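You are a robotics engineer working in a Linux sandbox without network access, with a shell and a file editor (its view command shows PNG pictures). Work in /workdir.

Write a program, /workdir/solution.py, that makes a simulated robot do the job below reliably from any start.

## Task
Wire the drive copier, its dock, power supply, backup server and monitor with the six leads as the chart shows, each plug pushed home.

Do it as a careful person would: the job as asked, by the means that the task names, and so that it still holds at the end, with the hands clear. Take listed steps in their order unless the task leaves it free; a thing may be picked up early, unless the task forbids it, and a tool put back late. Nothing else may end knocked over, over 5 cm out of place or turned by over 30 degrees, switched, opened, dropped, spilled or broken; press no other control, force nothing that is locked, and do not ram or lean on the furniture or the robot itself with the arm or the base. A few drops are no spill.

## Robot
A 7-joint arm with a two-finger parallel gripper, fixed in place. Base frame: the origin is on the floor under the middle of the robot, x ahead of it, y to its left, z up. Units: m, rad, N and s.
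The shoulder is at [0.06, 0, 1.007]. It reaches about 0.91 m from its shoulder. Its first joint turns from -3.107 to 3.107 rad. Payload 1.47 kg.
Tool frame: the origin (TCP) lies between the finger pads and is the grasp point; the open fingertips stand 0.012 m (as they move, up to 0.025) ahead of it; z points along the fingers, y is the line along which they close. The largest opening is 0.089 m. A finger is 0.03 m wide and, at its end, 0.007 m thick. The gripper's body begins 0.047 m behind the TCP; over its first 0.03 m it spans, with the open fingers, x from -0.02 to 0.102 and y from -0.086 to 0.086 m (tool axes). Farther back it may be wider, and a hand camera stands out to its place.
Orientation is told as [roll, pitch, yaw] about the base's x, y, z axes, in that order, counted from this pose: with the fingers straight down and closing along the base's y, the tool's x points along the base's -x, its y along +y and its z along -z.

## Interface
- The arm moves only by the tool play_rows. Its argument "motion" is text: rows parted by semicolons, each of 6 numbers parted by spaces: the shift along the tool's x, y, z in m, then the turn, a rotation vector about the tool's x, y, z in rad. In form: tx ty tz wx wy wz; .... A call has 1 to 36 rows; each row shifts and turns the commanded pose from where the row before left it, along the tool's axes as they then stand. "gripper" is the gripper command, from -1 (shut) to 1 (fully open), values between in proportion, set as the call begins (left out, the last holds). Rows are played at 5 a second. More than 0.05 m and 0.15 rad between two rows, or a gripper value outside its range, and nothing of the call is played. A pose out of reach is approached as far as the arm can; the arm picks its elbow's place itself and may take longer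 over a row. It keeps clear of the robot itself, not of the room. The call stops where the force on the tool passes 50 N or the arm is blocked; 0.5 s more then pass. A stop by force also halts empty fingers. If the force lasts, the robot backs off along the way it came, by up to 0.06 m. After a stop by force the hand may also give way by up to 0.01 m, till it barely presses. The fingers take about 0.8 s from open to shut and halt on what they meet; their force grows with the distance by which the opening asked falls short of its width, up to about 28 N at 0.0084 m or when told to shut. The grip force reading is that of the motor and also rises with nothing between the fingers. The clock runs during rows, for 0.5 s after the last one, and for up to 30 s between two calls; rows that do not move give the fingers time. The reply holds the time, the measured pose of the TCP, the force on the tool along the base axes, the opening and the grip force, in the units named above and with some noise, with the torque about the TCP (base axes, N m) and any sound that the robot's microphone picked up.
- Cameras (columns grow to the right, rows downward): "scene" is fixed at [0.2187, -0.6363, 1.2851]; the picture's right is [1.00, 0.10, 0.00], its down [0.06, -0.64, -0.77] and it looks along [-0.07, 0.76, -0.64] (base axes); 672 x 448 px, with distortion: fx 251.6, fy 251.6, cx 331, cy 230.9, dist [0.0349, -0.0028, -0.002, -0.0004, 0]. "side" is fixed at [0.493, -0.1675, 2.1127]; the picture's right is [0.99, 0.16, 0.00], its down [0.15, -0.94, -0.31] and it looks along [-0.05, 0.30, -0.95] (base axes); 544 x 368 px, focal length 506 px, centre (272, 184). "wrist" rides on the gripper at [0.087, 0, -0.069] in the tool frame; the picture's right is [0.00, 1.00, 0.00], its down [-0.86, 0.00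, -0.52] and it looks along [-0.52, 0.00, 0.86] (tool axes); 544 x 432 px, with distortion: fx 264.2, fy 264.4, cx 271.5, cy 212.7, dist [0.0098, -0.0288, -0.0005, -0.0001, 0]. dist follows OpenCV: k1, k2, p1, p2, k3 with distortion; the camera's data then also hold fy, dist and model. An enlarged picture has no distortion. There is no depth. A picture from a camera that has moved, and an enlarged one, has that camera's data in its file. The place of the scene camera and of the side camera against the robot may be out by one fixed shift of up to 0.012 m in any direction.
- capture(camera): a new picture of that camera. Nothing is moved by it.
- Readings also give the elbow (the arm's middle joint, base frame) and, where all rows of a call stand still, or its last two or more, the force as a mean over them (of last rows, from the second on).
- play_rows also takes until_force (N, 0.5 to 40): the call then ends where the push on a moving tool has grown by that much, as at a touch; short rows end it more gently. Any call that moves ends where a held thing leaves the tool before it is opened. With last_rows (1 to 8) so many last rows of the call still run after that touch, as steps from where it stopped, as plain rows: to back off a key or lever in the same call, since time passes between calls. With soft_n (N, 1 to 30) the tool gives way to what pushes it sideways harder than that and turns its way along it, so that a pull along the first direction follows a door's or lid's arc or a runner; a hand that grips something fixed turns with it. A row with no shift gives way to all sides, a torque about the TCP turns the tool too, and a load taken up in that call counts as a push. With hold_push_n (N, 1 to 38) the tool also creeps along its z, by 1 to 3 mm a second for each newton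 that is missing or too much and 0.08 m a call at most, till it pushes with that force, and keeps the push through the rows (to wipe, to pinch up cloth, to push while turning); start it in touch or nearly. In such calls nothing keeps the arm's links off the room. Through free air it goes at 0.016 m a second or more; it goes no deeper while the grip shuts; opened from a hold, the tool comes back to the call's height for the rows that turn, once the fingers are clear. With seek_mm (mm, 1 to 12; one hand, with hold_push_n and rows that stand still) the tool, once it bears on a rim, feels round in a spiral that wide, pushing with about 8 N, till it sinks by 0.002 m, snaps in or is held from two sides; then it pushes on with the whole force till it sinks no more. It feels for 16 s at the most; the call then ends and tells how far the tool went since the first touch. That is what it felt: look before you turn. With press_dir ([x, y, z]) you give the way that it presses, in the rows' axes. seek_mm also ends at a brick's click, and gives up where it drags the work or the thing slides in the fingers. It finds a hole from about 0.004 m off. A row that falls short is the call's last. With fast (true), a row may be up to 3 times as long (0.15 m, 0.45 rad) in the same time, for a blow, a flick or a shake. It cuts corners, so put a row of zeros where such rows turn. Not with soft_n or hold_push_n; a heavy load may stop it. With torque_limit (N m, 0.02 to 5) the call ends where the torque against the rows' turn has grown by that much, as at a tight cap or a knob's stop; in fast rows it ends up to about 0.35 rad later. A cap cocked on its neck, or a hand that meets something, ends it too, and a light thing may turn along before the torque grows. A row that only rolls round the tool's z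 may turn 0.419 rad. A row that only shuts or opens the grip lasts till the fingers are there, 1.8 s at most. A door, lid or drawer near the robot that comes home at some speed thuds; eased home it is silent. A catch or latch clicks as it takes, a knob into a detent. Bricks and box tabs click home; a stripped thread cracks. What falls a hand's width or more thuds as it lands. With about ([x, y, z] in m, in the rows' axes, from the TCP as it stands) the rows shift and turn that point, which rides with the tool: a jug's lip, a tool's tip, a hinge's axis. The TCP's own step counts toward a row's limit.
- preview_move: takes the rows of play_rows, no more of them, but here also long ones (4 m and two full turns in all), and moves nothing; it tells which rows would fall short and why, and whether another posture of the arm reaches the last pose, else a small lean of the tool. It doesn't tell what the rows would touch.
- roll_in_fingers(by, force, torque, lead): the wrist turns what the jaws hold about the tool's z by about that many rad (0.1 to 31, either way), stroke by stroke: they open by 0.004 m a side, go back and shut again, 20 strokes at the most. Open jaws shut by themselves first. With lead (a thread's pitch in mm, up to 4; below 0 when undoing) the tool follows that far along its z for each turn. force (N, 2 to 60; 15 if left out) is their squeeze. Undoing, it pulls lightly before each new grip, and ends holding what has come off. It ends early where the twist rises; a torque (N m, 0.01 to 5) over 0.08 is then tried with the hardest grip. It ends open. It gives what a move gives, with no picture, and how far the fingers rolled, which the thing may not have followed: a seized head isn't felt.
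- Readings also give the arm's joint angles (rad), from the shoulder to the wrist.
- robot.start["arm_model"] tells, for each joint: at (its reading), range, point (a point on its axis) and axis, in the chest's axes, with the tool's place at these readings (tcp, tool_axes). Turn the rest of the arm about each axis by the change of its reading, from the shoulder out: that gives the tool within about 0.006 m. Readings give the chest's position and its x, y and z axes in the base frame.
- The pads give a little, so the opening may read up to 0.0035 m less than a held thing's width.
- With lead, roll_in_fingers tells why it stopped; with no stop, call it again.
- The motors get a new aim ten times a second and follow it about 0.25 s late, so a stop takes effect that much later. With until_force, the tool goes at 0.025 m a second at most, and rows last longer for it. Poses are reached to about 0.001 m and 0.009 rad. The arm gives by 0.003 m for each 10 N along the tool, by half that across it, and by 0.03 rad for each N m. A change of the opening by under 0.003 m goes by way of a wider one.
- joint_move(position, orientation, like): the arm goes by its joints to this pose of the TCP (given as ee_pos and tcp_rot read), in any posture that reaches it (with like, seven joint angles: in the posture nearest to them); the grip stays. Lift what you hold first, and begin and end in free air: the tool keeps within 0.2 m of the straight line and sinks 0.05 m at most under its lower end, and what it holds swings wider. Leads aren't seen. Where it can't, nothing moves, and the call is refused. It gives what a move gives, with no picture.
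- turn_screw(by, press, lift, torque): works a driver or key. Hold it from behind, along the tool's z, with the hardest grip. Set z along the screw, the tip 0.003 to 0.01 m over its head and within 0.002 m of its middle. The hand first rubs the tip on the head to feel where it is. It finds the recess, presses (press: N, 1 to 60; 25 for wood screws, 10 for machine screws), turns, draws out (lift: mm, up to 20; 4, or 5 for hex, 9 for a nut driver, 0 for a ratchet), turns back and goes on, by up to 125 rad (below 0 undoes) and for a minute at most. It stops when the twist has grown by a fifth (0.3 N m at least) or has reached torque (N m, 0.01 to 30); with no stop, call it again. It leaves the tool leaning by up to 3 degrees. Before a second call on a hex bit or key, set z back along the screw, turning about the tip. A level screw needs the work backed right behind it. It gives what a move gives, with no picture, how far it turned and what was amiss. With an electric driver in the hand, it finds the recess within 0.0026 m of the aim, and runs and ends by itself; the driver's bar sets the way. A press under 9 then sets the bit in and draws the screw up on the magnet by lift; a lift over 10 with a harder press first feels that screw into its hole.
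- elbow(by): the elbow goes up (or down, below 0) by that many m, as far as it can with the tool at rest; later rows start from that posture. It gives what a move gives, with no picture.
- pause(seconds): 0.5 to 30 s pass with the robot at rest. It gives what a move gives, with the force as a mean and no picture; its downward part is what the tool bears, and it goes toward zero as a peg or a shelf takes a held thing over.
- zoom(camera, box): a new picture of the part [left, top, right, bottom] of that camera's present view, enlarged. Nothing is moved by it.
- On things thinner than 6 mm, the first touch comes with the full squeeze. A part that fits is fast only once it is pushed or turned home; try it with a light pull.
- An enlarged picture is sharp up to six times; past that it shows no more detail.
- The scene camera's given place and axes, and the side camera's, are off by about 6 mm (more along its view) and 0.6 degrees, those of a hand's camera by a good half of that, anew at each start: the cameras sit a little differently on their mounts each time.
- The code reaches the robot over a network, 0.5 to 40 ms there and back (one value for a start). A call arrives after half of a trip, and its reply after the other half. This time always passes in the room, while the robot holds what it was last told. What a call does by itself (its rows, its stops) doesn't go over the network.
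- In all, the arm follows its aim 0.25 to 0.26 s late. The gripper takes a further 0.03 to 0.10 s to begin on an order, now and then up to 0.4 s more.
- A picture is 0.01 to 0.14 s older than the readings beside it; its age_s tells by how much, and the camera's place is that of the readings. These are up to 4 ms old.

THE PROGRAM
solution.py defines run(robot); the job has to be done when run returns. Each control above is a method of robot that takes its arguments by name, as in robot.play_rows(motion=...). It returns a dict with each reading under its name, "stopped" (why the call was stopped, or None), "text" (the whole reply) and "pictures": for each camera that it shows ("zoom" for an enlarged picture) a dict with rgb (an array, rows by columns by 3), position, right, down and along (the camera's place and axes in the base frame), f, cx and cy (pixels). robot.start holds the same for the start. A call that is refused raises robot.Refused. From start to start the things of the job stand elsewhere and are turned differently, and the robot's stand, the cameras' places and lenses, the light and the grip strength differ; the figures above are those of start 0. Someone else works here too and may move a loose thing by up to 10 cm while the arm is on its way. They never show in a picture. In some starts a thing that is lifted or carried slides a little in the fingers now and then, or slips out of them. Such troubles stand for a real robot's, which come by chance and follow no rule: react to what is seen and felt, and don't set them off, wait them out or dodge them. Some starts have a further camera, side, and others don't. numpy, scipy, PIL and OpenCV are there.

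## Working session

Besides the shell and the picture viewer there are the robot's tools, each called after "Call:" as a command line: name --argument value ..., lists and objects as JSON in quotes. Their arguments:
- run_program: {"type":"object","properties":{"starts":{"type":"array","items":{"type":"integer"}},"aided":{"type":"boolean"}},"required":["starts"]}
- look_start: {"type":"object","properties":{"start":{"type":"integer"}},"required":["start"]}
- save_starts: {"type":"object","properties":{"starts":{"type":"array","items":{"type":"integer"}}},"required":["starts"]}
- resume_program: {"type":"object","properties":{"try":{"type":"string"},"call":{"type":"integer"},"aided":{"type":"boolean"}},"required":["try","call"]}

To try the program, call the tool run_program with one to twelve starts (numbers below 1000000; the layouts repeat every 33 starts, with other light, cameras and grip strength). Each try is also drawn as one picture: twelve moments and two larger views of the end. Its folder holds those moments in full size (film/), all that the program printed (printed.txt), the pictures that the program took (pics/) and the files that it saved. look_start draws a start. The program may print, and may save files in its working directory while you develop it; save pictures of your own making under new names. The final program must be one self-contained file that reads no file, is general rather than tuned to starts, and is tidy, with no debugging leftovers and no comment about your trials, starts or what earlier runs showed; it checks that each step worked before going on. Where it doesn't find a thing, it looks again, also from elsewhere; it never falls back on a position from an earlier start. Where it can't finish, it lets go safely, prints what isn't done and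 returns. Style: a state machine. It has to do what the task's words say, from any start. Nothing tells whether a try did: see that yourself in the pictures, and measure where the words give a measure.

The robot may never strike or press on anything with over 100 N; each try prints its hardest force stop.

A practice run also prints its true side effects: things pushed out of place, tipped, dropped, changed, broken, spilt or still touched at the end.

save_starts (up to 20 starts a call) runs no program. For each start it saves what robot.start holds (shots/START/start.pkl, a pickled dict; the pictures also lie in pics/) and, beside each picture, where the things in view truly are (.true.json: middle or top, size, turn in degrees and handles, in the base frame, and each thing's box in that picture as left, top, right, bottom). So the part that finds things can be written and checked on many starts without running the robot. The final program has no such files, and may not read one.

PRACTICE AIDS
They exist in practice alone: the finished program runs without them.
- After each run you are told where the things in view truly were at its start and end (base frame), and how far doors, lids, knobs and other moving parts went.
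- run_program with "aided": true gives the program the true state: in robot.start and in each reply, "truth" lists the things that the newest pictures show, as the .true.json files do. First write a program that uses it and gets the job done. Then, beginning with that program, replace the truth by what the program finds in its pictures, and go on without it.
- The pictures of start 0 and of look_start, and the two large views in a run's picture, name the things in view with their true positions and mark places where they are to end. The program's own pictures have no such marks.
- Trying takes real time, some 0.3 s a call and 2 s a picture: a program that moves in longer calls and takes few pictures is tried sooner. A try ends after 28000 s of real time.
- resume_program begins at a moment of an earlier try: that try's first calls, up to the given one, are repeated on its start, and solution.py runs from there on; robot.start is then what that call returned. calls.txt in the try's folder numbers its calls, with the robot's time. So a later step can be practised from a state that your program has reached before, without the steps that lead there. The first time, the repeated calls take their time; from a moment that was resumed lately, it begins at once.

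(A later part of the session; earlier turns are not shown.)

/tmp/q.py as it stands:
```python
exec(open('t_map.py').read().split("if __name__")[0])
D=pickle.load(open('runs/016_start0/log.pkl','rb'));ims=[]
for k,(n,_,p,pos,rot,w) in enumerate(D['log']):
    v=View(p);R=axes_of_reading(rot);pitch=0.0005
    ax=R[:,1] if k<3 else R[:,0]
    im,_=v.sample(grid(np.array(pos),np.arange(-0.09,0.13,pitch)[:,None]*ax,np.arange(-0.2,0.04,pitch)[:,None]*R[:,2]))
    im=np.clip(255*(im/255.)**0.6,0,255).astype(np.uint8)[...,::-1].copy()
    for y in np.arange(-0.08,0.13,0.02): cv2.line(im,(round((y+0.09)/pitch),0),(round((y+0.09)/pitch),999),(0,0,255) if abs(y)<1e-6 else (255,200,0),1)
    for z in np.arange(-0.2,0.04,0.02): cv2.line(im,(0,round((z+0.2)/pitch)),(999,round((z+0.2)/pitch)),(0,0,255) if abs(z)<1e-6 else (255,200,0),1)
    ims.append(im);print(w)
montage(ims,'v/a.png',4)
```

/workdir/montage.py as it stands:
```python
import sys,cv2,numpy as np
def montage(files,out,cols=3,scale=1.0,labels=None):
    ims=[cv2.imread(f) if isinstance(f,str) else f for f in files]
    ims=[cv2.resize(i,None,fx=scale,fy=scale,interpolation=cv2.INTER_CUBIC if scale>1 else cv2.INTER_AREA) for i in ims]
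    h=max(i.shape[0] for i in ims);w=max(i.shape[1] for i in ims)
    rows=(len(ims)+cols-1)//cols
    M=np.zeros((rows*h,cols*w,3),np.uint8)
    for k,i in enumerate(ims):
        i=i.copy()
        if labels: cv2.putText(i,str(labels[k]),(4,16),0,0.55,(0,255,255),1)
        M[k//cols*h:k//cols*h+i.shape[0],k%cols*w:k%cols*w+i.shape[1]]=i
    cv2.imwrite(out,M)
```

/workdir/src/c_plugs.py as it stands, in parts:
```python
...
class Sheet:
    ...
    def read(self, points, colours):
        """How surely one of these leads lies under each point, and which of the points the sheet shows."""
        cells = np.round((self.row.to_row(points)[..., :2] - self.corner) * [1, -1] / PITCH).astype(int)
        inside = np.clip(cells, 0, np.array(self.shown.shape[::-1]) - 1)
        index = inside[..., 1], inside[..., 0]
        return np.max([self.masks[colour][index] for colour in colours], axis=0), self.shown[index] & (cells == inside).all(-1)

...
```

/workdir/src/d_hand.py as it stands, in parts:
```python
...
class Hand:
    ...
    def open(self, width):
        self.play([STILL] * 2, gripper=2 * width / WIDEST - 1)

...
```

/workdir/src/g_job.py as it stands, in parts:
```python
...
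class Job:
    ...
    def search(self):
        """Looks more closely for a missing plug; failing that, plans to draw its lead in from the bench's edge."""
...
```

```bash
cd /workdir && cat src/x_dev.py src/x_job.py mk.sh && cat t_case.py && cat s.py && cat q.py && ls shots | wc -l && sed -n 1,60p src/b_bench.py
```

```text
import pickle as _pk, time as _tm, traceback as _tb
np.set_printoptions(suppress=True,linewidth=220,precision=4)
_LOG=[]
def out(*a):
    with open('dev.txt','a') as f: print(*a,file=f)
class Spy:
    def __init__(s,r): s.r=r; s.start=r.start; s.Refused=r.Refused; s.n=0; s.truth=None; s.last=r.start
    def __getattr__(s,name):
        f=getattr(s.r,name)
        def g(**k):
            import sys
            fr=sys._getframe(1); names=[]
            while fr and len(names)<4 and fr.f_code.co_name not in('run','run0'):
                if fr.f_code.co_name not in('play','<listcomp>','<genexpr>'): names.append(fr.f_code.co_name)
                fr=fr.f_back
            try: r=f(**k)
            except s.Refused as e:
                out('   REFUSED',name,'<'.join(names),str(e)[:300]); raise
            s.n+=1
            if 'truth' in r: s.truth=r['truth']
            if name not in('zoom','capture','preview_move'): s.last=r
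            extra=[l[:170] for l in r['text'].split('\n') if l.split(':')[0] not in ('time','ee_pos','tcp_rot','force','ft_torque','width','grip_force','joint angles','elbow','chest position','chest axes','mean force','stops so far') and 'joints allow' not in l and 'changed by as much' not in l and name not in('zoom','capture')]
            if name in('zoom','capture'):
                _LOG.append((s.n,names,dict(list(r['pictures'].values())[0]),s.last['ee_pos'],s.last['tcp_rot'],s.last['width']))
                out('   #%d'%s.n,name,'<'.join(names),'pic',len(_LOG)-1)
            elif name!='pause':
                out('   #%d'%s.n,name,'<'.join(names),'t',r['time'],'p',r['ee_pos'],'F',r['force'],'w',r['width'],'q',np.round(r['joint angles'],1),'STOP' if r['stopped'] else '',extra or '')
            return r
        return g
def save(**k): _pk.dump(dict(log=_LOG,**k),open('log.pkl','wb'))
def _f(a,k=1e3,d=1): return '('+' '.join('%.*f'%(d,v*k) for v in np.ravel(a))+')'
def _pl(job,p):
    return '%s %s yaw %.0f pitch %.0f roll %.0f fit %.2f'%(p.colour,_f(job.row.to_row(p.middle)),np.degrees(wrap(p.yaw-job.row.yaw)),np.degrees(np.arcsin(p.axes[2,0])),np.degrees(np.arcsin(p.axes[2,1])),p.fit)+' side'*p.on_side
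_mih=Job.measure_in_hand
def _m(self):
    r=_mih(self); h=self.held
    out('  = inhand vs held: d',_f(h.axes.T@(r.middle-h.middle)),'pitch %.1f'%-np.degrees(turn_vector(h.axes.T@r.axes)[1]),'fit %.2f'%r.fit,'w %.1f'%(1e3*self.hand.width)); return r
Job.measure_in_hand=_m
_ga=Job.gaps_at
def _g(self,d):
    r=_ga(self,d); out('  = gaps',d.name,' '.join('%s %.1f'%(k[1],v*1e3) for k,v in r.items())); return r
Job.gaps_at=_g
_rh=Job.rock_home
def _r(self):
    p=self.plug_in_hand(); g=(self.plug_at_home(self.port).middle-p.middle)@self.row.inward; r=_rh(self); out('  = rock from %.1f'%(g*1e3),r); self.story+='k'; return r
Job.rock_home=_r
_bb=Planner.by_body
def _b(self,limit,sway):
    t=_tm.time(); r=_bb(self,limit,sway); e=entanglement(self.sheets,self.plug)
    if e>0.1 or r is None: out('  = by_body limit %.1f tangle %.2f'%(limit,e),r is not None,'%.0fs'%(_tm.time()-t))
    return r
Planner.by_body=_b
def _truth(job,robot):
    T=getattr(robot,'truth',None)
    if not T: return ''
    T=[t for t in T if t['name']==job.plug.colour+' plug']
    if not T: return ''
    t=min(T,key=lambda t:np.linalg.norm(np.array(t['centre'])-job.plug.middle))
    return ' TRUE %s tilt %s'%(_f(job.row.to_row(np.array(t['centre']))),t.get('tilt'))
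def _plan(job):
    pl=job.plan; g=pl.grasp; s=g.style
    out('  = plan tilt %.0f skew %.0f roll %.0f flip %d along %.0f open %.0f cost %.1f'%(*np.degrees([s.tilt,s.skew,s.roll]),s.flipped,1e3*s.along,1e3*g.opening,g.cost),
        'pull at %s by %s'%(_f(job.row.to_row(g.plug.middle)[:2],1e3,0),_f(job.row.to_row(job.row.foot+pl.pull)[:2],1e3,0)) if pl.pull is not None else 'direct' if pl.place is None else 'via '+_pl(job,pl.place))
def run(robot):
    robot=Spy(robot); job=Job(robot); state=job.find_row; marks=[]; t0=_tm.time(); job.story=''; k=-1
    try:
        while state is not None:
            name=state.__name__; out('STATE',name,'#%d'%robot.n,'pic',len(_LOG),'real %.0f'%(_tm.time()-t0)); marks.append((name,len(_LOG),robot.n))
            state=state(); nxt=state and state.__name__; k+=name=='survey'
            if name=='survey' and nxt=='choose' or name=='search': out('  = loose',' | '.join('%s%s%.0f/%.2f'%(p.colour[0].upper() if p.on_side else p.colour[0],_f(job.row.to_row(p.middle)[:2],1e3,0),np.degrees(wrap(p.yaw-job.row.yaw)),p.fit) for ps in job.loose.values() for p in ps))
            if name=='choose' and nxt=='inspect': out('  = chose',_pl(job,job.plug),job.port)
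            if name=='choose' and nxt!='verify': job.story+=' %s%s'%(k,PORTS[job.port][0])
            if name=='search' and nxt=='grasp': _plan(job)
            if name=='inspect':
                if nxt=='grasp': out('  = plug',_pl(job,job.plug),_truth(job,robot)); _plan(job)
                else: job.story+='?'; out('  = no plug or no plan',_pl(job,job.plug))
            if name=='grasp' and nxt=='give_up': out('  = grasp failed w %.1f dz %.1f'%(1e3*job.hand.width,1e3*(job.hand.position[2]-job.plan.grasp.position[2])))
            if name=='push':
                p=job.plug_in_hand(); out('  = nose',_f(job.row.to_row(p.middle+HALF_BODY*p.axes[:,0])-job.row.to_row(job.socket(job.port))),'->',nxt)
            job.story+={'lay_down':'T' if job.plug and job.plug.on_side else 'L','release':'+','give_up':'x','put_back':'B','push':'p','pull_cable':'C','search':'S','verify':' V','reseat':'R','find_row':'F'}.get(name,'')
    except Exception:
        out(_tb.format_exc()); job.story+=' CRASH'
    out('STORY',len(job.seated),job.story); print(len(job.seated),re.sub(r' \d+\wp\+','.',job.story))
    for l in _LOG: l[2]['rgb']=cv2.imencode('.jpg',l[2]['rgb'],[1,95])[1]
    save(foot=job.row and job.row.foot,yaw=job.row and job.row.yaw,mount=job.hand.mount,marks=marks)
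import re
#!/bin/bash
cd /workdir
cat src/a_core.py src/b_bench.py src/c_plugs.py src/d_hand.py src/e_survey.py src/f_plan.py src/g_job.py > final.py
if [ "$1" = final ]; then cp final.py solution.py; else cat final.py src/x_dev.py src/x_job.py > solution.py; fi
python3 -c "import solution" && wc -l solution.py
# t_case.py RUN k:colour ... : finder + planner on logged picks
from p import *
import time
def case(D,run,k,col,verbose=True):
    row=D['row']; st=pickle.load(open('shots/%d/start.pkl'%(int(run.split('start')[1])%33),'rb')); chain=Chain(st)
    S=[Sheet(v,row) for v in D['surveys'][k]]; kk=-1; V=[]
    for m,n in zip(D['marks'],D['marks'][1:]):
        kk+=m[0]=='survey'
        if kk==k and m[0]=='inspect': V=D['views'][m[1]:n[1]]
    L=open(glob.glob('runs/'+run)[0]+'/dev.txt').read().split('STATE survey'); seated=[]
    for part in L[1:k+1]:
        if 'STATE release' in part: seated.append(eval(part.split('= chose')[1].split('\n')[0].split('fit ')[1][5:].replace('side','')))
    sock=lambda d,l: Device(d,row.foot+DEVICES[d][0]*row.right,row.yaw).socket(l)
    loose={c:[p for p in distinct([p for sh in S for p in sh.plugs(c)]) if row.to_row(p.middle)[1]<-0.012][:2-sum(PORTS[s]==c for s in seated)] for c in CHART}
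    colour=[c for c in CHART if c[0]==col][0]; txt='%s/%d '%(run[-3:],k)
    for p in loose[colour]:
        room=Room(row,[row.to_row(sock(*s))[0] for s in seated],[o for ps in loose.values() for o in ps if o is not p])
        txt+='| %s y%.0f %.2f%s'%((row.to_row(p.middle)[:2]*1e3).round(),np.degrees(wrap(p.yaw-row.yaw)),p.fit,' side'*p.on_side); sheets=S
        if V and np.linalg.norm(V[0].on_plane(V[0].size/2,row.foot,UP)[0]-p.middle)<0.025:
            shapes=sorted((p,p.rolled()),key=lambda s:s.on_side); fits=[s.refine(V,LYING) for s in shapes]; p=shapes[int(fits[1]>fits[0]+0.1)]
            txt+=' stereo %.2f/%.2f'%tuple(fits); sheets=[Sheet(V[0],row)]+S
        port=[q for q in CHART[colour] if q not in seated][-1]; t=time.time()
        P=Planner(chain,room,sheets,p,sock(*port),[]); pl=P.by_body(4.3,1) or P.by_cable() or P.by_body(np.inf,1)
        txt+=' tangle %.2f trace %d'%(entanglement(sheets,p),len(trace(sheets,p)))
        if pl is None: txt+=' NONE'
        else:
            g=pl.grasp; s=g.style; txt+=' t%.0f s%.0f c%.1f '%(*np.degrees([s.tilt,s.skew]),g.cost)
            txt+='pull %s by %s'%((row.to_row(g.plug.middle)[:2]*1e3).round(),(row.to_row(row.foot+pl.pull)[:2]*1e3).round()) if pl.pull is not None else 'direct' if pl.place is None else 'via %s y%.0f'%((row.to_row(pl.place.middle)*1e3).round(),np.degrees(wrap(pl.place.yaw-row.yaw)))
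        txt+=' %.0fs '%(time.time()-t)
    print(txt,flush=True)
if __name__=='__main__':
    for a in sys.argv[1:]:
        if ':' not in a: run=a; D=loadlog(run)
        else: case(D,run,int(a.split(':')[0]),a.split(':')[1])
import sys,re,glob
# s.py RUN first last [v]: log of the picks first..last (0-based); v adds the calls
run=glob.glob('runs/'+sys.argv[1])[0]; a,b=int(sys.argv[2]),int(sys.argv[3]); v=sys.argv[4] if len(sys.argv)>4 else ''
k=-1; buf=[]; state=''
for l in open(run+'/dev.txt'):
    l=l.rstrip()
    if l.startswith('STATE'):
        state=l.split()[1]
        if state=='survey': k+=1
        if a<=k<=b and (v and state in v or v=='v'): print(l)
        continue
    if not a<=k<=b: continue
    if l.startswith('  = '): print(k,l[4:230])
    elif v and (state in v or v=='v') or 'STOP' in l or 'REFUSED' in l or not l.startswith('   #'):
        print(re.sub(r' q \[.*?\]','',l)[:260] if 'q' not in v else l[:300])
# q.py RUN k1,k2 ... : the pictures taken in inspect/grasp/align of those picks
from p import *
ims=[];names=[]
for run,idx in zip(*[iter(sys.argv[1:])]*2):
    D=loadlog(run); k=-1
    for m,n in zip(D['marks'],D['marks'][1:]):
        k+=m[0]=='survey'
        if k in eval('['+idx+']') and m[0] in ('inspect','grasp','align'):
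            for i in range(m[1],n[1]):
                im=D['views'][i].rgb[...,::-1]; s=330/max(im.shape[:2]); ims.append(cv2.resize(im,None,fx=s,fy=s,interpolation=cv2.INTER_AREA)); names.append('%s/%d %s'%(run[-3:],k,m[0][0]))
montage(ims,'v/a.png',6,1,names)
33


# ---------------------------------------------------------------- the devices and their sockets

USUAL_BENCH = 0.74
SOCKET_HEIGHT = 0.034
BOX_HEIGHT, BOX_DEPTH = 0.085, 0.115
RIM = 0.0008
HOLES = {"usb": (0.0130, 0.0055), "barrel": (0.0060, 0.0060), "network": (0.0128, 0.0090), "video": (0.0150, 0.0055)}

# Each device's place along the row (to the right of the copier's middle), its width, whether its
# front is dark, and its sockets with their kind and their place from the front's middle.
DEVICES = {
    "dock": (-0.380, 0.155, True, {"OLD": ("usb", -0.050), "NEW": ("usb", 0.0), "POWER": ("barrel", 0.050)}),
    "supply": (-0.215, 0.110, False, {"DOCK": ("barrel", -0.027), "COPIER": ("barrel", 0.027)}),
    "copier": (0.0, 0.254, True, {"POWER": ("barrel", -0.100), "SOURCE": ("usb", -0.050), "TARGET": ("usb", 0.0),
                                  "NETWORK": ("network", 0.050), "SCREEN": ("video", 0.100)}),
    "server": (0.210, 0.100, False, {"NETWORK": ("network", 0.0)}),
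    "monitor": (0.365, 0.147, True, {"SCREEN": ("video", -0.020)}),
}


class Device:
    """A box on the bench. foot is the middle of its front's lower edge; yaw points into the front."""

    def __init__(self, name, foot, yaw):
        self.name, self.foot, self.yaw = name, np.array(foot), yaw
        self.place, self.width, self.dark, self.sockets = DEVICES[name]
        self.views = []

    @property
    def inward(self):
        return heading(self.yaw)

    @property
    def right(self):
        return heading(self.yaw - np.pi / 2)

    def to_row(self, points):
        """Points as their way from the foot: to the right, inward and up."""
        return (points - self.foot) @ level_axes(self.yaw - np.pi / 2)

    def from_row(self, points):
        return self.foot + points @ level_axes(self.yaw - np.pi / 2).T

    def socket(self, label):
        return self.foot + self.sockets[label][1] * self.right + SOCKET_HEIGHT * UP

    def patch(self, view, middle, half, pitch):
        """The front around a point as seen square on, in the colour that reflections spoil least."""
        across, down = (np.arange(-round(h / pitch), round(h / pitch) + 1)[:, None] * pitch for h in half)
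        rgb, shown = view.sample(grid(middle, across * self.right, -down * UP))
        return rgb.min(2).astype(np.float32), shown


def detail(image, sigma):
    return image - cv2.GaussianBlur(image, (0, 0), sigma)


def socket_template(kind, dark, pitch):
```

```bash
cd /workdir && grep STORY runs/020*/dev.txt | cut -c1-420; ls runs/020_start107 | head -30; ls runs/020_start107/pics | wc -l; cat picks.py; cat t_pose.py
```

```text
runs/020_start107/dev.txt:STORY 9 F 0pp+ 1pp+ 2rL 3rC 4rC 5wC 6rT 7rT 8rT 9rT 10rx 11rx 12wp+ 13wC 14wp+ 15rT 16rBx 17bp+ 18bp+ 19yL 20yC 21r? 22rC 23r? 24gBx 25yC 26yBx 27gx 28rC 29yC 30yC 31yx 32yC 33yp+ 34yC 35yL 36yx 37yT 38yx 39yT 40yx 41yT 42r? 43gC 44rC 45gx 46gT 47gp+ 48gT 49gx 50gT 51gT 52gT 53gT 54gT 55gT 56gT 57rx 58rT 59rp+ 60rS? 61rSC 62rSC 63rSC V
runs/020_start108/dev.txt:STORY 12 F 0wL 1wp+ 2wp+ 3pp+ 4pp+ 5bL 6bp+ 7bp+ 8rp+ 9rp+ 10yp+ 11yp+ 12gp+ 13gT 14gp+ V
runs/020_start109/dev.txt:STORY 12 F 0rL 1rp+ 2rp+ 3wp+ 4wBx 5wL 6wC 7wC 8wkpBx 9wppppBx 10wp+ 11bp+ 12bp+ 13px 14px 15gp+ 16gp+ 17yL 18yx 19yT 20yp+ 21yp+ 22pC 23pL 24pp+ 25pp+ V
runs/020_start110/dev.txt:STORY 12 F 0pC 1pp+ 2pp+ 3rC 4wp+ 5wp+ 6rkpBx 7rp+ 8rC 9rp+ 10bp+ 11bp+ 12yp+ 13yp+ 14gp+ 15gkp+ V
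runs/020_start111/dev.txt:STORY 12 F 0rL 1rp+ 2rp+ 3wC 4wC 5wp+ 6wp+ 7bp+ 8bp+ 9pL 10pp+ 11pp+ 12yp+ 13yC 14yp+ V 16pp+ 17gp+ 18gp+ V
runs/020_start112/dev.txt:STORY 12 F 0rp+ 1rC 2rp+ 3wp+ 4wp+ 5pp+ 6pp+ 7bp+ 8bp+ 9yC 10yC 11yx 12gp+ 13gp+ 14yp+ 15yp+ V
runs/020_start113/dev.txt:STORY 12 F 0wp+ 1wp+ 2rC 3rp+ 4rx 5rC 6rBx 7rp+ 8pp+ 9pp+ 10bp+ 11bp+ 12yL 13yp+ 14yp+ 15gT 16gT 17gx 18gT 19gT 20gkp+ 21gp+ V
runs/020_start114/dev.txt:STORY 12 F 0rC 1rL 2rp+ 3rp+ 4wp+ 5wp+ 6pL 7pp+ 8pp+ 9bp+ 10bp+ 11yL 12yx 13yp+ 14yBx 15yC 16yC 17yp+ 18gp+ 19gp+ V
runs/020_start115/dev.txt:STORY 12 F 0rL 1rp+ 2rkpBx 3rp+ 4wp+ 5wp+ 6pp+ 7pp+ 8bp+ 9bp+ 10yL 11yC 12yC 13yC 14yBx 15gp+ 16gp+ 17yL 18yp+ 19yp+ V
runs/020_start116/dev.txt:STORY 12 F 0rp+ 1rp+ 2wp+ 3wp+ 4pp+ 5pp+ 6bp+ 7bp+ V 9pp+ 10yp+ 11yp+ 12gp+ 13gp+ V
runs/020_start117/dev.txt:STORY 12 F 0pp+ 1pp+ 2bp+ 3bp+ 4yp+ 5yp+ 6rp+ 7rp+ 8wC 9wC 10wp+ 11wC 12wp+ 13gp+ 14gp+ V
runs/020_start118/dev.txt:STORY 11 F 0wp+ 1wkp+ 2bp+ 3bC 4bp+ 5rBx 6rC 7rpkpBx 8pp+ 9pp+ 10yp+ 11yC 12yp+ 13rC 14rC 15rx 16rkpppkpBx 17gp+ 18gp+ 19rx 20rp+ 21r? 22rC 23r? 24rC 25rT 26rT 27rT 28rT 29rT V
calls.txt
dev.txt
film
film.png
log.pkl
pics
printed.txt
solution.py
868
import sys,re,glob
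# picks.py RUNS [all]: one line for each pick that did not go straight in
for run in sorted(glob.glob('runs/'+sys.argv[1])):
    L=open(run+'/dev.txt').read().split('\n'); story={int(re.match(r'\d+',s)[0]):s for s in [l for l in L if l.startswith('STORY')][0].split()[2:] if s[0].isdigit()}
    k=-1; R={}
    for l in L:
        l=l.strip()
        if l.startswith('STATE survey'): k+=1
        r=R.setdefault(k,dict(t='',c=0))
        if l.startswith('= plug'): m=re.search(r'\((\S+) (\S+) (\S+)\) yaw (\S+) pitch (\S+) roll (\S+) fit (\S+)',l); r['t']+='(%.0f %.0f %.0f)y%s p%s f%s '%(float(m[1]),float(m[2]),float(m[3]),m[4],m[5],m[7][1:])+('SIDE ' if 'side' in l else '')
        if l.startswith('= plan'): w=l.split(); r['c']=float(w[15]); r['t']+='t%s'%w[3]+(' s'+w[5])*(w[5]!='0')+' r'*(w[7]!='0')+' f'*(w[9]!='0')+' c%s %s '%(w[15],w[16][0])
        if l.startswith('= grasp failed'): r['t']+=l[15:]+' '
        if l.startswith('#') and 'STOP' in l and 'goes' in l: r['t']+='stop w%.1f '%(1e3*float(re.search(r' w (\S+)',l)[1]))
        if 'heard: pop' in l: r['t']+='POP '
        if 'passed its limit' in l: r['t']+='FORCE '
    for k,s in story.items():
        if len(sys.argv)>2 and R[k]['c']>float(sys.argv[2]) or len(sys.argv)==2 and not re.match(r'\d+\w(p+\+|L|C)$',s): print(run.split('start')[1],s,R[k]['t'])
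# t_pose.py 'RUNS': wide pose search on the logged inspect pictures
from p import *
import re,time
def cases(run):
    D=loadlog(run); L=open(glob.glob('runs/'+run)[0]+'/dev.txt').read().split('\n'); k=-1; plugs={}
    for l in L:
        if l.startswith('STATE survey'): k+=1
        if l.startswith('  = plug'): plugs[k]=l
    k=-1
    for m,n in zip(D['marks'],D['marks'][1:]):
        k+=m[0]=='survey'
        if m[0]=='inspect' and k in plugs and n[1]-m[1]==2:
            l=plugs[k]; g=re.search(r'plug (\w+) \((\S+) (\S+) (\S+)\) yaw (\S+) pitch (\S+) roll (\S+) fit (\S+)',l)
            row=D['row']; p=Plug(g[1],row.from_row(np.array([float(g[i]) for i in (2,3,4)])/1e3),level_axes(row.yaw+deg(float(g[5]))))
            yield k,row,p,D['views'][m[1]:n[1]],float(g[8]),l
def ang(p):
    return np.degrees(np.arcsin(p.axes[2,0])),np.degrees(np.arctan2(p.axes[2,1],p.axes[2,2]))
def search(row,p,views):
    res=[]
    for pitch in (0,-18,-36,15):
        for roll in (0,30,-30,60,-60,90) if p.width!=p.height else (0,30,-30):
            for lift in (0,0.008):
                axes=p.axes@turn([0,-deg(pitch),0])@turn([deg(roll),0,0])
                z=-min((p.hull()@axes[2]).min(),(HALF_BODY+p.tip)*axes[2,0]-0.002)+lift
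                q=p.at(views[0].on_plane(views[0].project(p.middle),row.foot+z*UP,UP)[0],axes)
                q.refine(views,np.array([0.004,0.004,0.004,0.25,0.2,0.15])); res.append((q.fit,pitch,roll,lift,q))
    return sorted(res,key=lambda r:-r[0])
if __name__=='__main__':
  for run in sorted(glob.glob('runs/'+sys.argv[1])):
    for k,row,p,views,fit,l in cases(run[5:]):
        if fit>=0.84 and 'side' not in l or 'side' in l and k%3: continue
        t=time.time(); r=search(row,p,views); b=r[0][4]
        alt=next((x for x in r if np.linalg.norm(turn_vector(x[4].axes.T@b.axes))>0.3 and abs(x[4].axes[:,1]@b.axes[:,1])<0.95 or abs(x[4].axes[2,0]-b.axes[2,0])>0.15),r[-1])
        print(run[-3:],k,p.colour[0],'S'*('side' in l),'old %.2f'%fit,'new %.2f z %.0f p %.0f r %.0f'%(b.fit,1e3*row.to_row(b.middle)[2],*ang(b)),'n',sum(x[0]>b.fit-0.03 for x in r),'| alt %.2f p %.0f r %.0f'%(alt[0],*ang(alt[4])),l.split('TRUE')[1] if 'TRUE' in l else '',flush=True)
  print(time.time()-t)
```

```bash
cd /workdir && export OMP_NUM_THREADS=1 OPENBLAS_NUM_THREADS=1 && python3 q.py 020_start107 6,7,8,50,51,52 020_start118 25,26,27 020_start113 15,16,18 && python3 s.py 020_start118 25 27 | cut -c1-200; cat p.py
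```

```text
25 loose R(-137 -271)-175/0.89
25 chose red (-137.0 -271.3 9.0) yaw -175 pitch 0 roll -0 fit 0.89 side ('copier', 'SOURCE')
25 plug red (-137.0 -270.3 9.2) yaw -176 pitch 1 roll 0 fit 0.92 side
25 plan tilt 0 skew 0 roll 0 flip 0 along 0 open 21 cost 1.6 via red (-110.0 -235.0 18.4) yaw 0 pitch 0 roll 54 fit 0.92 side
26 loose R(-86 -243)-48/0.78
26 chose red (-86.3 -243.3 9.0) yaw -48 pitch -0 roll 0 fit 0.78 side ('copier', 'SOURCE')
   REFUSED joint_move joint_move<swing_to<swing<perch it found no way there; nothing moved
26 plug red (-82.9 -242.0 10.5) yaw -45 pitch -2 roll -1 fit 0.88 side
26 plan tilt 0 skew 0 roll 0 flip 0 along 0 open 21 cost 0.1 via red (-95.0 -190.0 18.4) yaw 0 pitch 0 roll -54 fit 0.88 side
27 loose R(-74 -201)-28/0.79
27 chose red (-73.6 -201.3 9.0) yaw -28 pitch -0 roll -0 fit 0.79 side ('copier', 'SOURCE')
27 plug red (-74.8 -200.6 9.8) yaw -32 pitch -1 roll 0 fit 0.89 side
27 plan tilt 0 skew 0 roll 0 flip 0 along 0 open 21 cost 1.0 via red (-50.0 -160.0 18.3) yaw 0 pitch 0 roll 54 fit 0.89 side
import sys,glob,pickle
exec(open('final.py').read())
from montage import montage
def loadlog(run):
    D=pickle.load(open(glob.glob('runs/'+run)[0]+'/log.pkl','rb'))
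    for l in D['log']: l[2]['rgb']=cv2.imdecode(l[2]['rgb'],1)
    D['row']=Device('copier',D['foot'],D['yaw']); D['views']=[View(l[2],D['mount']) for l in D['log']]
    D['surveys']=[[D['views'][i] for i in range(m[1],n[1])] for m,n in zip(D['marks'],D['marks'][1:]) if m[0]=='survey']
    for i in range(1,len(D['surveys'])): D['surveys'][i]=D['surveys'][i] or D['surveys'][i-1]
    return D
def ortho(c,V,pitch=0.001,u=(-0.6,0.5)):
    P=grid(c.foot+0.006*UP,np.arange(*u,pitch)[:,None]*c.right,-np.arange(-0.03,0.32,pitch)[:,None]*c.inward)
    M=np.zeros(P.shape,np.uint8); best=np.full(P.shape[:2],9.0)
    for v in V:
        im,ok=v.sample(P); d=np.linalg.norm(v.project(P)/v.size-0.5,axis=-1); ok&=d<best; M[ok]=im[ok]; best[ok]=d[ok]
    return M[...,::-1].copy()
if __name__=='__main__':
    # p.py RUN s 1,2,3 (surveys) | p.py RUN p 10,11 (pictures)
    ims=[];names=[]
    for run,kind,idx in zip(*[iter(sys.argv[1:])]*3):
        D=loadlog(run)
        for i in eval('['+idx+']'):
            ims.append(ortho(D['row'],D['surveys'][i],0.00125) if kind=='s' else D['views'][i].rgb[...,::-1]); names.append(run+' '+str(i))
    montage(ims,'v/a.png',2 if kind=='s' else 4,1 if kind=='s' else 0.8,names)
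```

View /workdir/v/a.png

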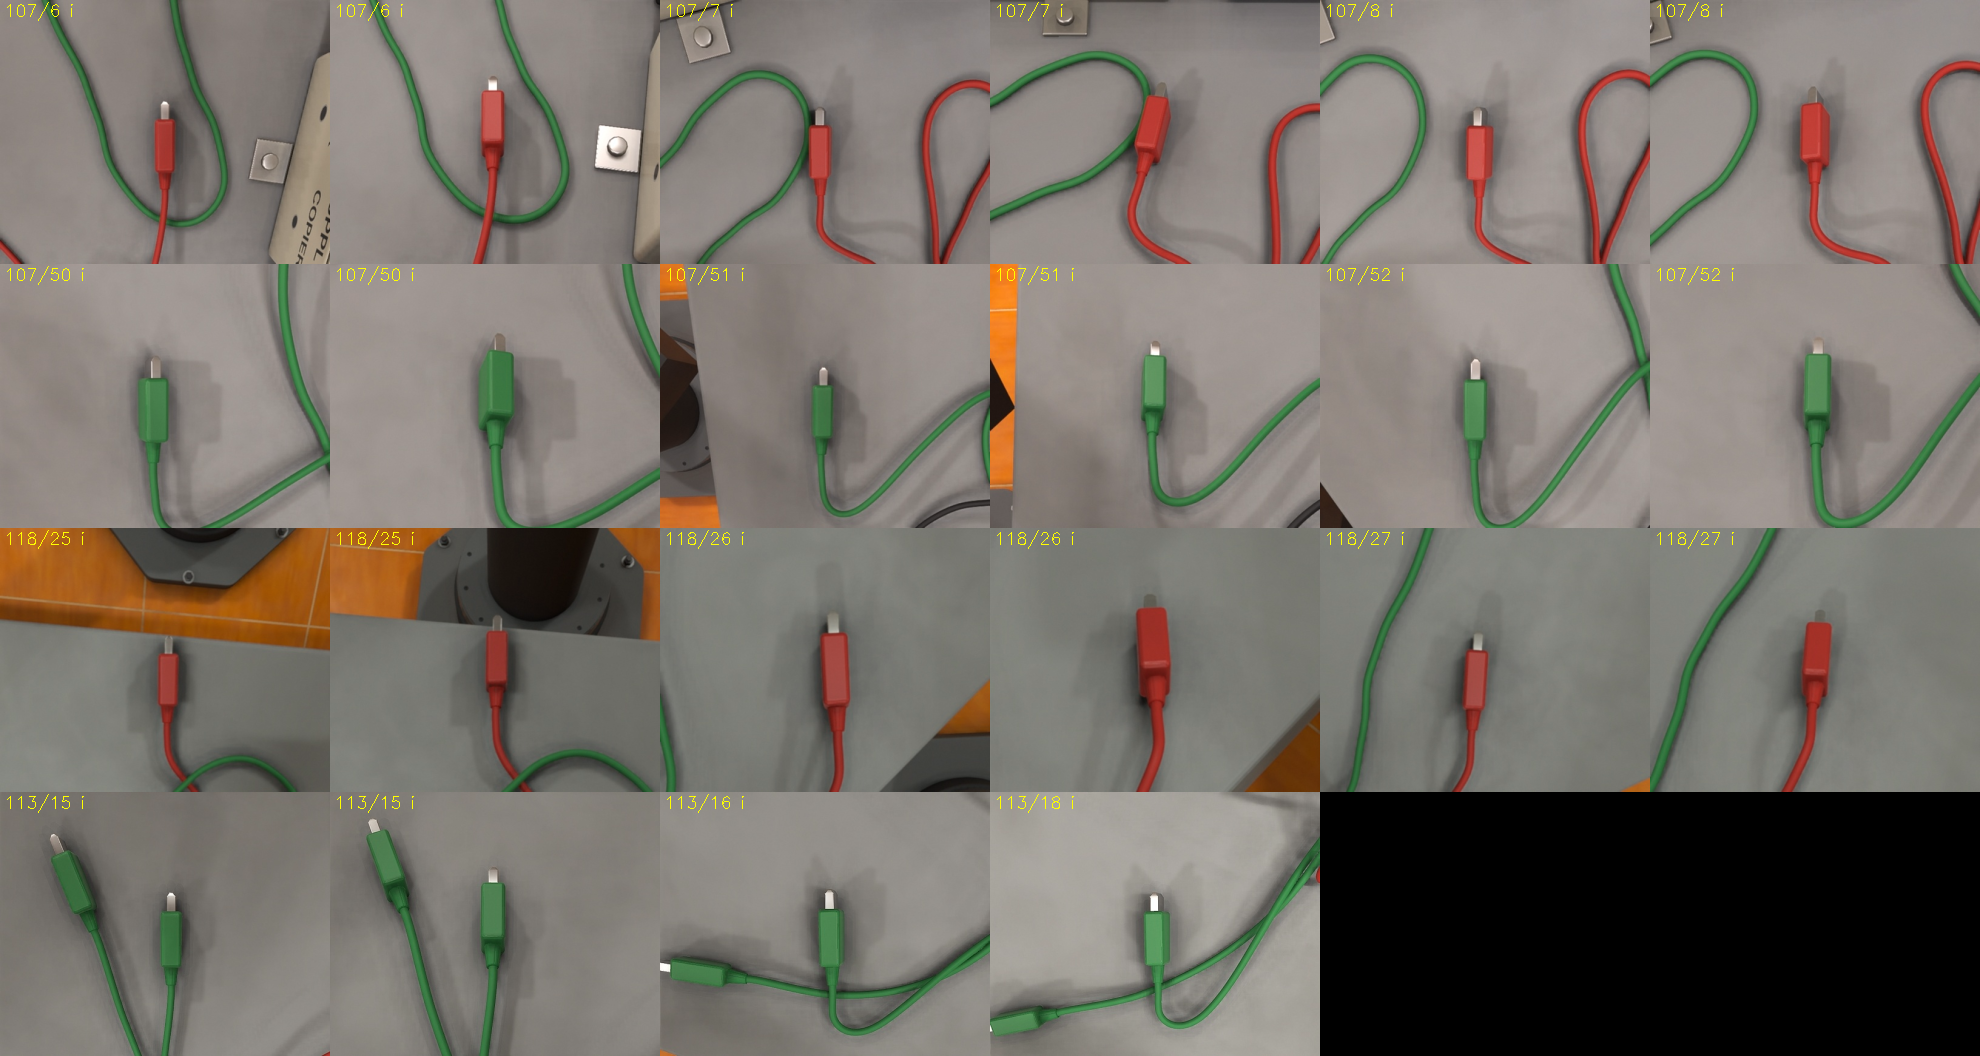

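Call:
save_starts --starts '[107,113,118]'

```text
shots/107: start.pkl, pics/000_scene.true.json, pics/000_wrist.true.json, pics/000_side.true.json
shots/113: start.pkl, pics/000_scene.true.json, pics/000_wrist.true.json, pics/000_side.true.json
shots/118: start.pkl, pics/000_scene.true.json, pics/000_wrist.true.json, pics/000_side.true.json
```

```bash
cd /workdir && python3 - <<'E'
import re,glob,collections
W={'red':17,'green':17,'white':12,'black':12,'yellow':15,'purple':21}
H=collections.defaultdict(list)
for run in sorted(glob.glob('runs/020_*')):
    t=open(run+'/dev.txt').read()
    for k,part in enumerate(t.split('STATE survey')[1:]):
        m=re.search(r'= plug (\w+) .*',part)
        if not m: continue
        w=re.search(r'= inhand.* w (\S+)',part); f=re.search(r'grasp failed w (\S+) dz (\S+)',part)
        n=part.count('STATE push'); ok='STATE release' in part
        if w:
            d=float(w[1])-W[m[1]]
            if m[1] in('white','black'): continue
            H[round(d*2)/2].append('%s%d'%('+' if ok else '-',n))
        if f: print(run[-3:],k,m[0][7:90],'w',f[1],'dz',f[2])
for d in sorted(H): print(d,collections.Counter(H[d]))
E
```

```text
107 10 red (-178.8 -103.4 5.8) yaw 3 pitch 4 roll 2 fit 0.78  w 11.4 dz 1.0
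107 11 red (-240.6 -216.0 6.3) yaw 48 pitch -2 roll -1 fit 0.93  w 27.0 dz 149.8
107 27 green (-410.2 -156.3 8.6) yaw 70 pitch 2 roll 0 fit 0.76  w 18.9 dz 0.4
107 31 yellow (391.5 -71.6 7.3) yaw 77 pitch 0 roll -2 fit 0.85  w 30.5 dz 11.0
107 36 yellow (269.1 -114.6 9.5) yaw -49 pitch -4 roll -1 fit 0.82  w 13.0 dz 0.0
107 38 yellow (216.5 -110.1 9.0) yaw -37 pitch 5 roll -0 fit 0.86  w 13.1 dz 0.3
107 40 yellow (262.8 -138.8 9.4) yaw -52 pitch 5 roll -1 fit 0.79  w 13.3 dz -0.1
107 45 green (-273.7 -115.7 7.1) yaw 83 pitch 2 roll -1 fit 0.71  w 11.5 dz 0.6
107 49 green (-317.2 -177.5 4.6) yaw 55 pitch -1 roll -2 fit 0.70  w 11.2 dz 0.1
107 57 red (-443.6 -201.9 9.7) yaw -36 pitch -3 roll 2 fit 0.48 side  w 3.3 dz -0.0
109 13 purple (179.6 -194.9 5.9) yaw 108 pitch -2 roll 0 fit 0.85  w 22.4 dz 2.8
109 14 purple (176.8 -190.6 5.7) yaw 99 pitch -2 roll -1 fit 0.88  w 23.4 dz 0.9
109 18 yellow (111.3 -177.3 7.9) yaw 60 pitch -0 roll -1 fit 0.86  w 12.5 dz 0.6
112 11 yellow (152.0 -126.0 7.1) yaw 62 pitch -3 roll 1 fit 0.78  w 16.9 dz 3.3
113 4 red (-279.8 -169.5 7.1) yaw 111 pitch -6 roll -0 fit 0.93  w 15.1 dz 3.0
113 17 green (-329.5 -181.2 5.7) yaw 6 pitch -1 roll -0 fit 0.86  w 11.2 dz -0.4
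114 12 yellow (138.5 -128.7 6.6) yaw 39 pitch -1 roll 0 fit 0.80 side  w 15.0 dz -0.4
118 15 red (-188.0 -215.3 6.8) yaw 85 pitch 0 roll -1 fit 0.68  w 18.5 dz -0.3
118 19 red (-320.5 -238.9 6.9) yaw 95 pitch -3 roll -1 fit 0.93  w 18.8 dz 0.5
-0.5 Counter({'+1': 12, '-2': 1})
0.0 Counter({'+1': 62, '-1': 2, '-4': 1})
0.5 Counter({'+1': 20})
```

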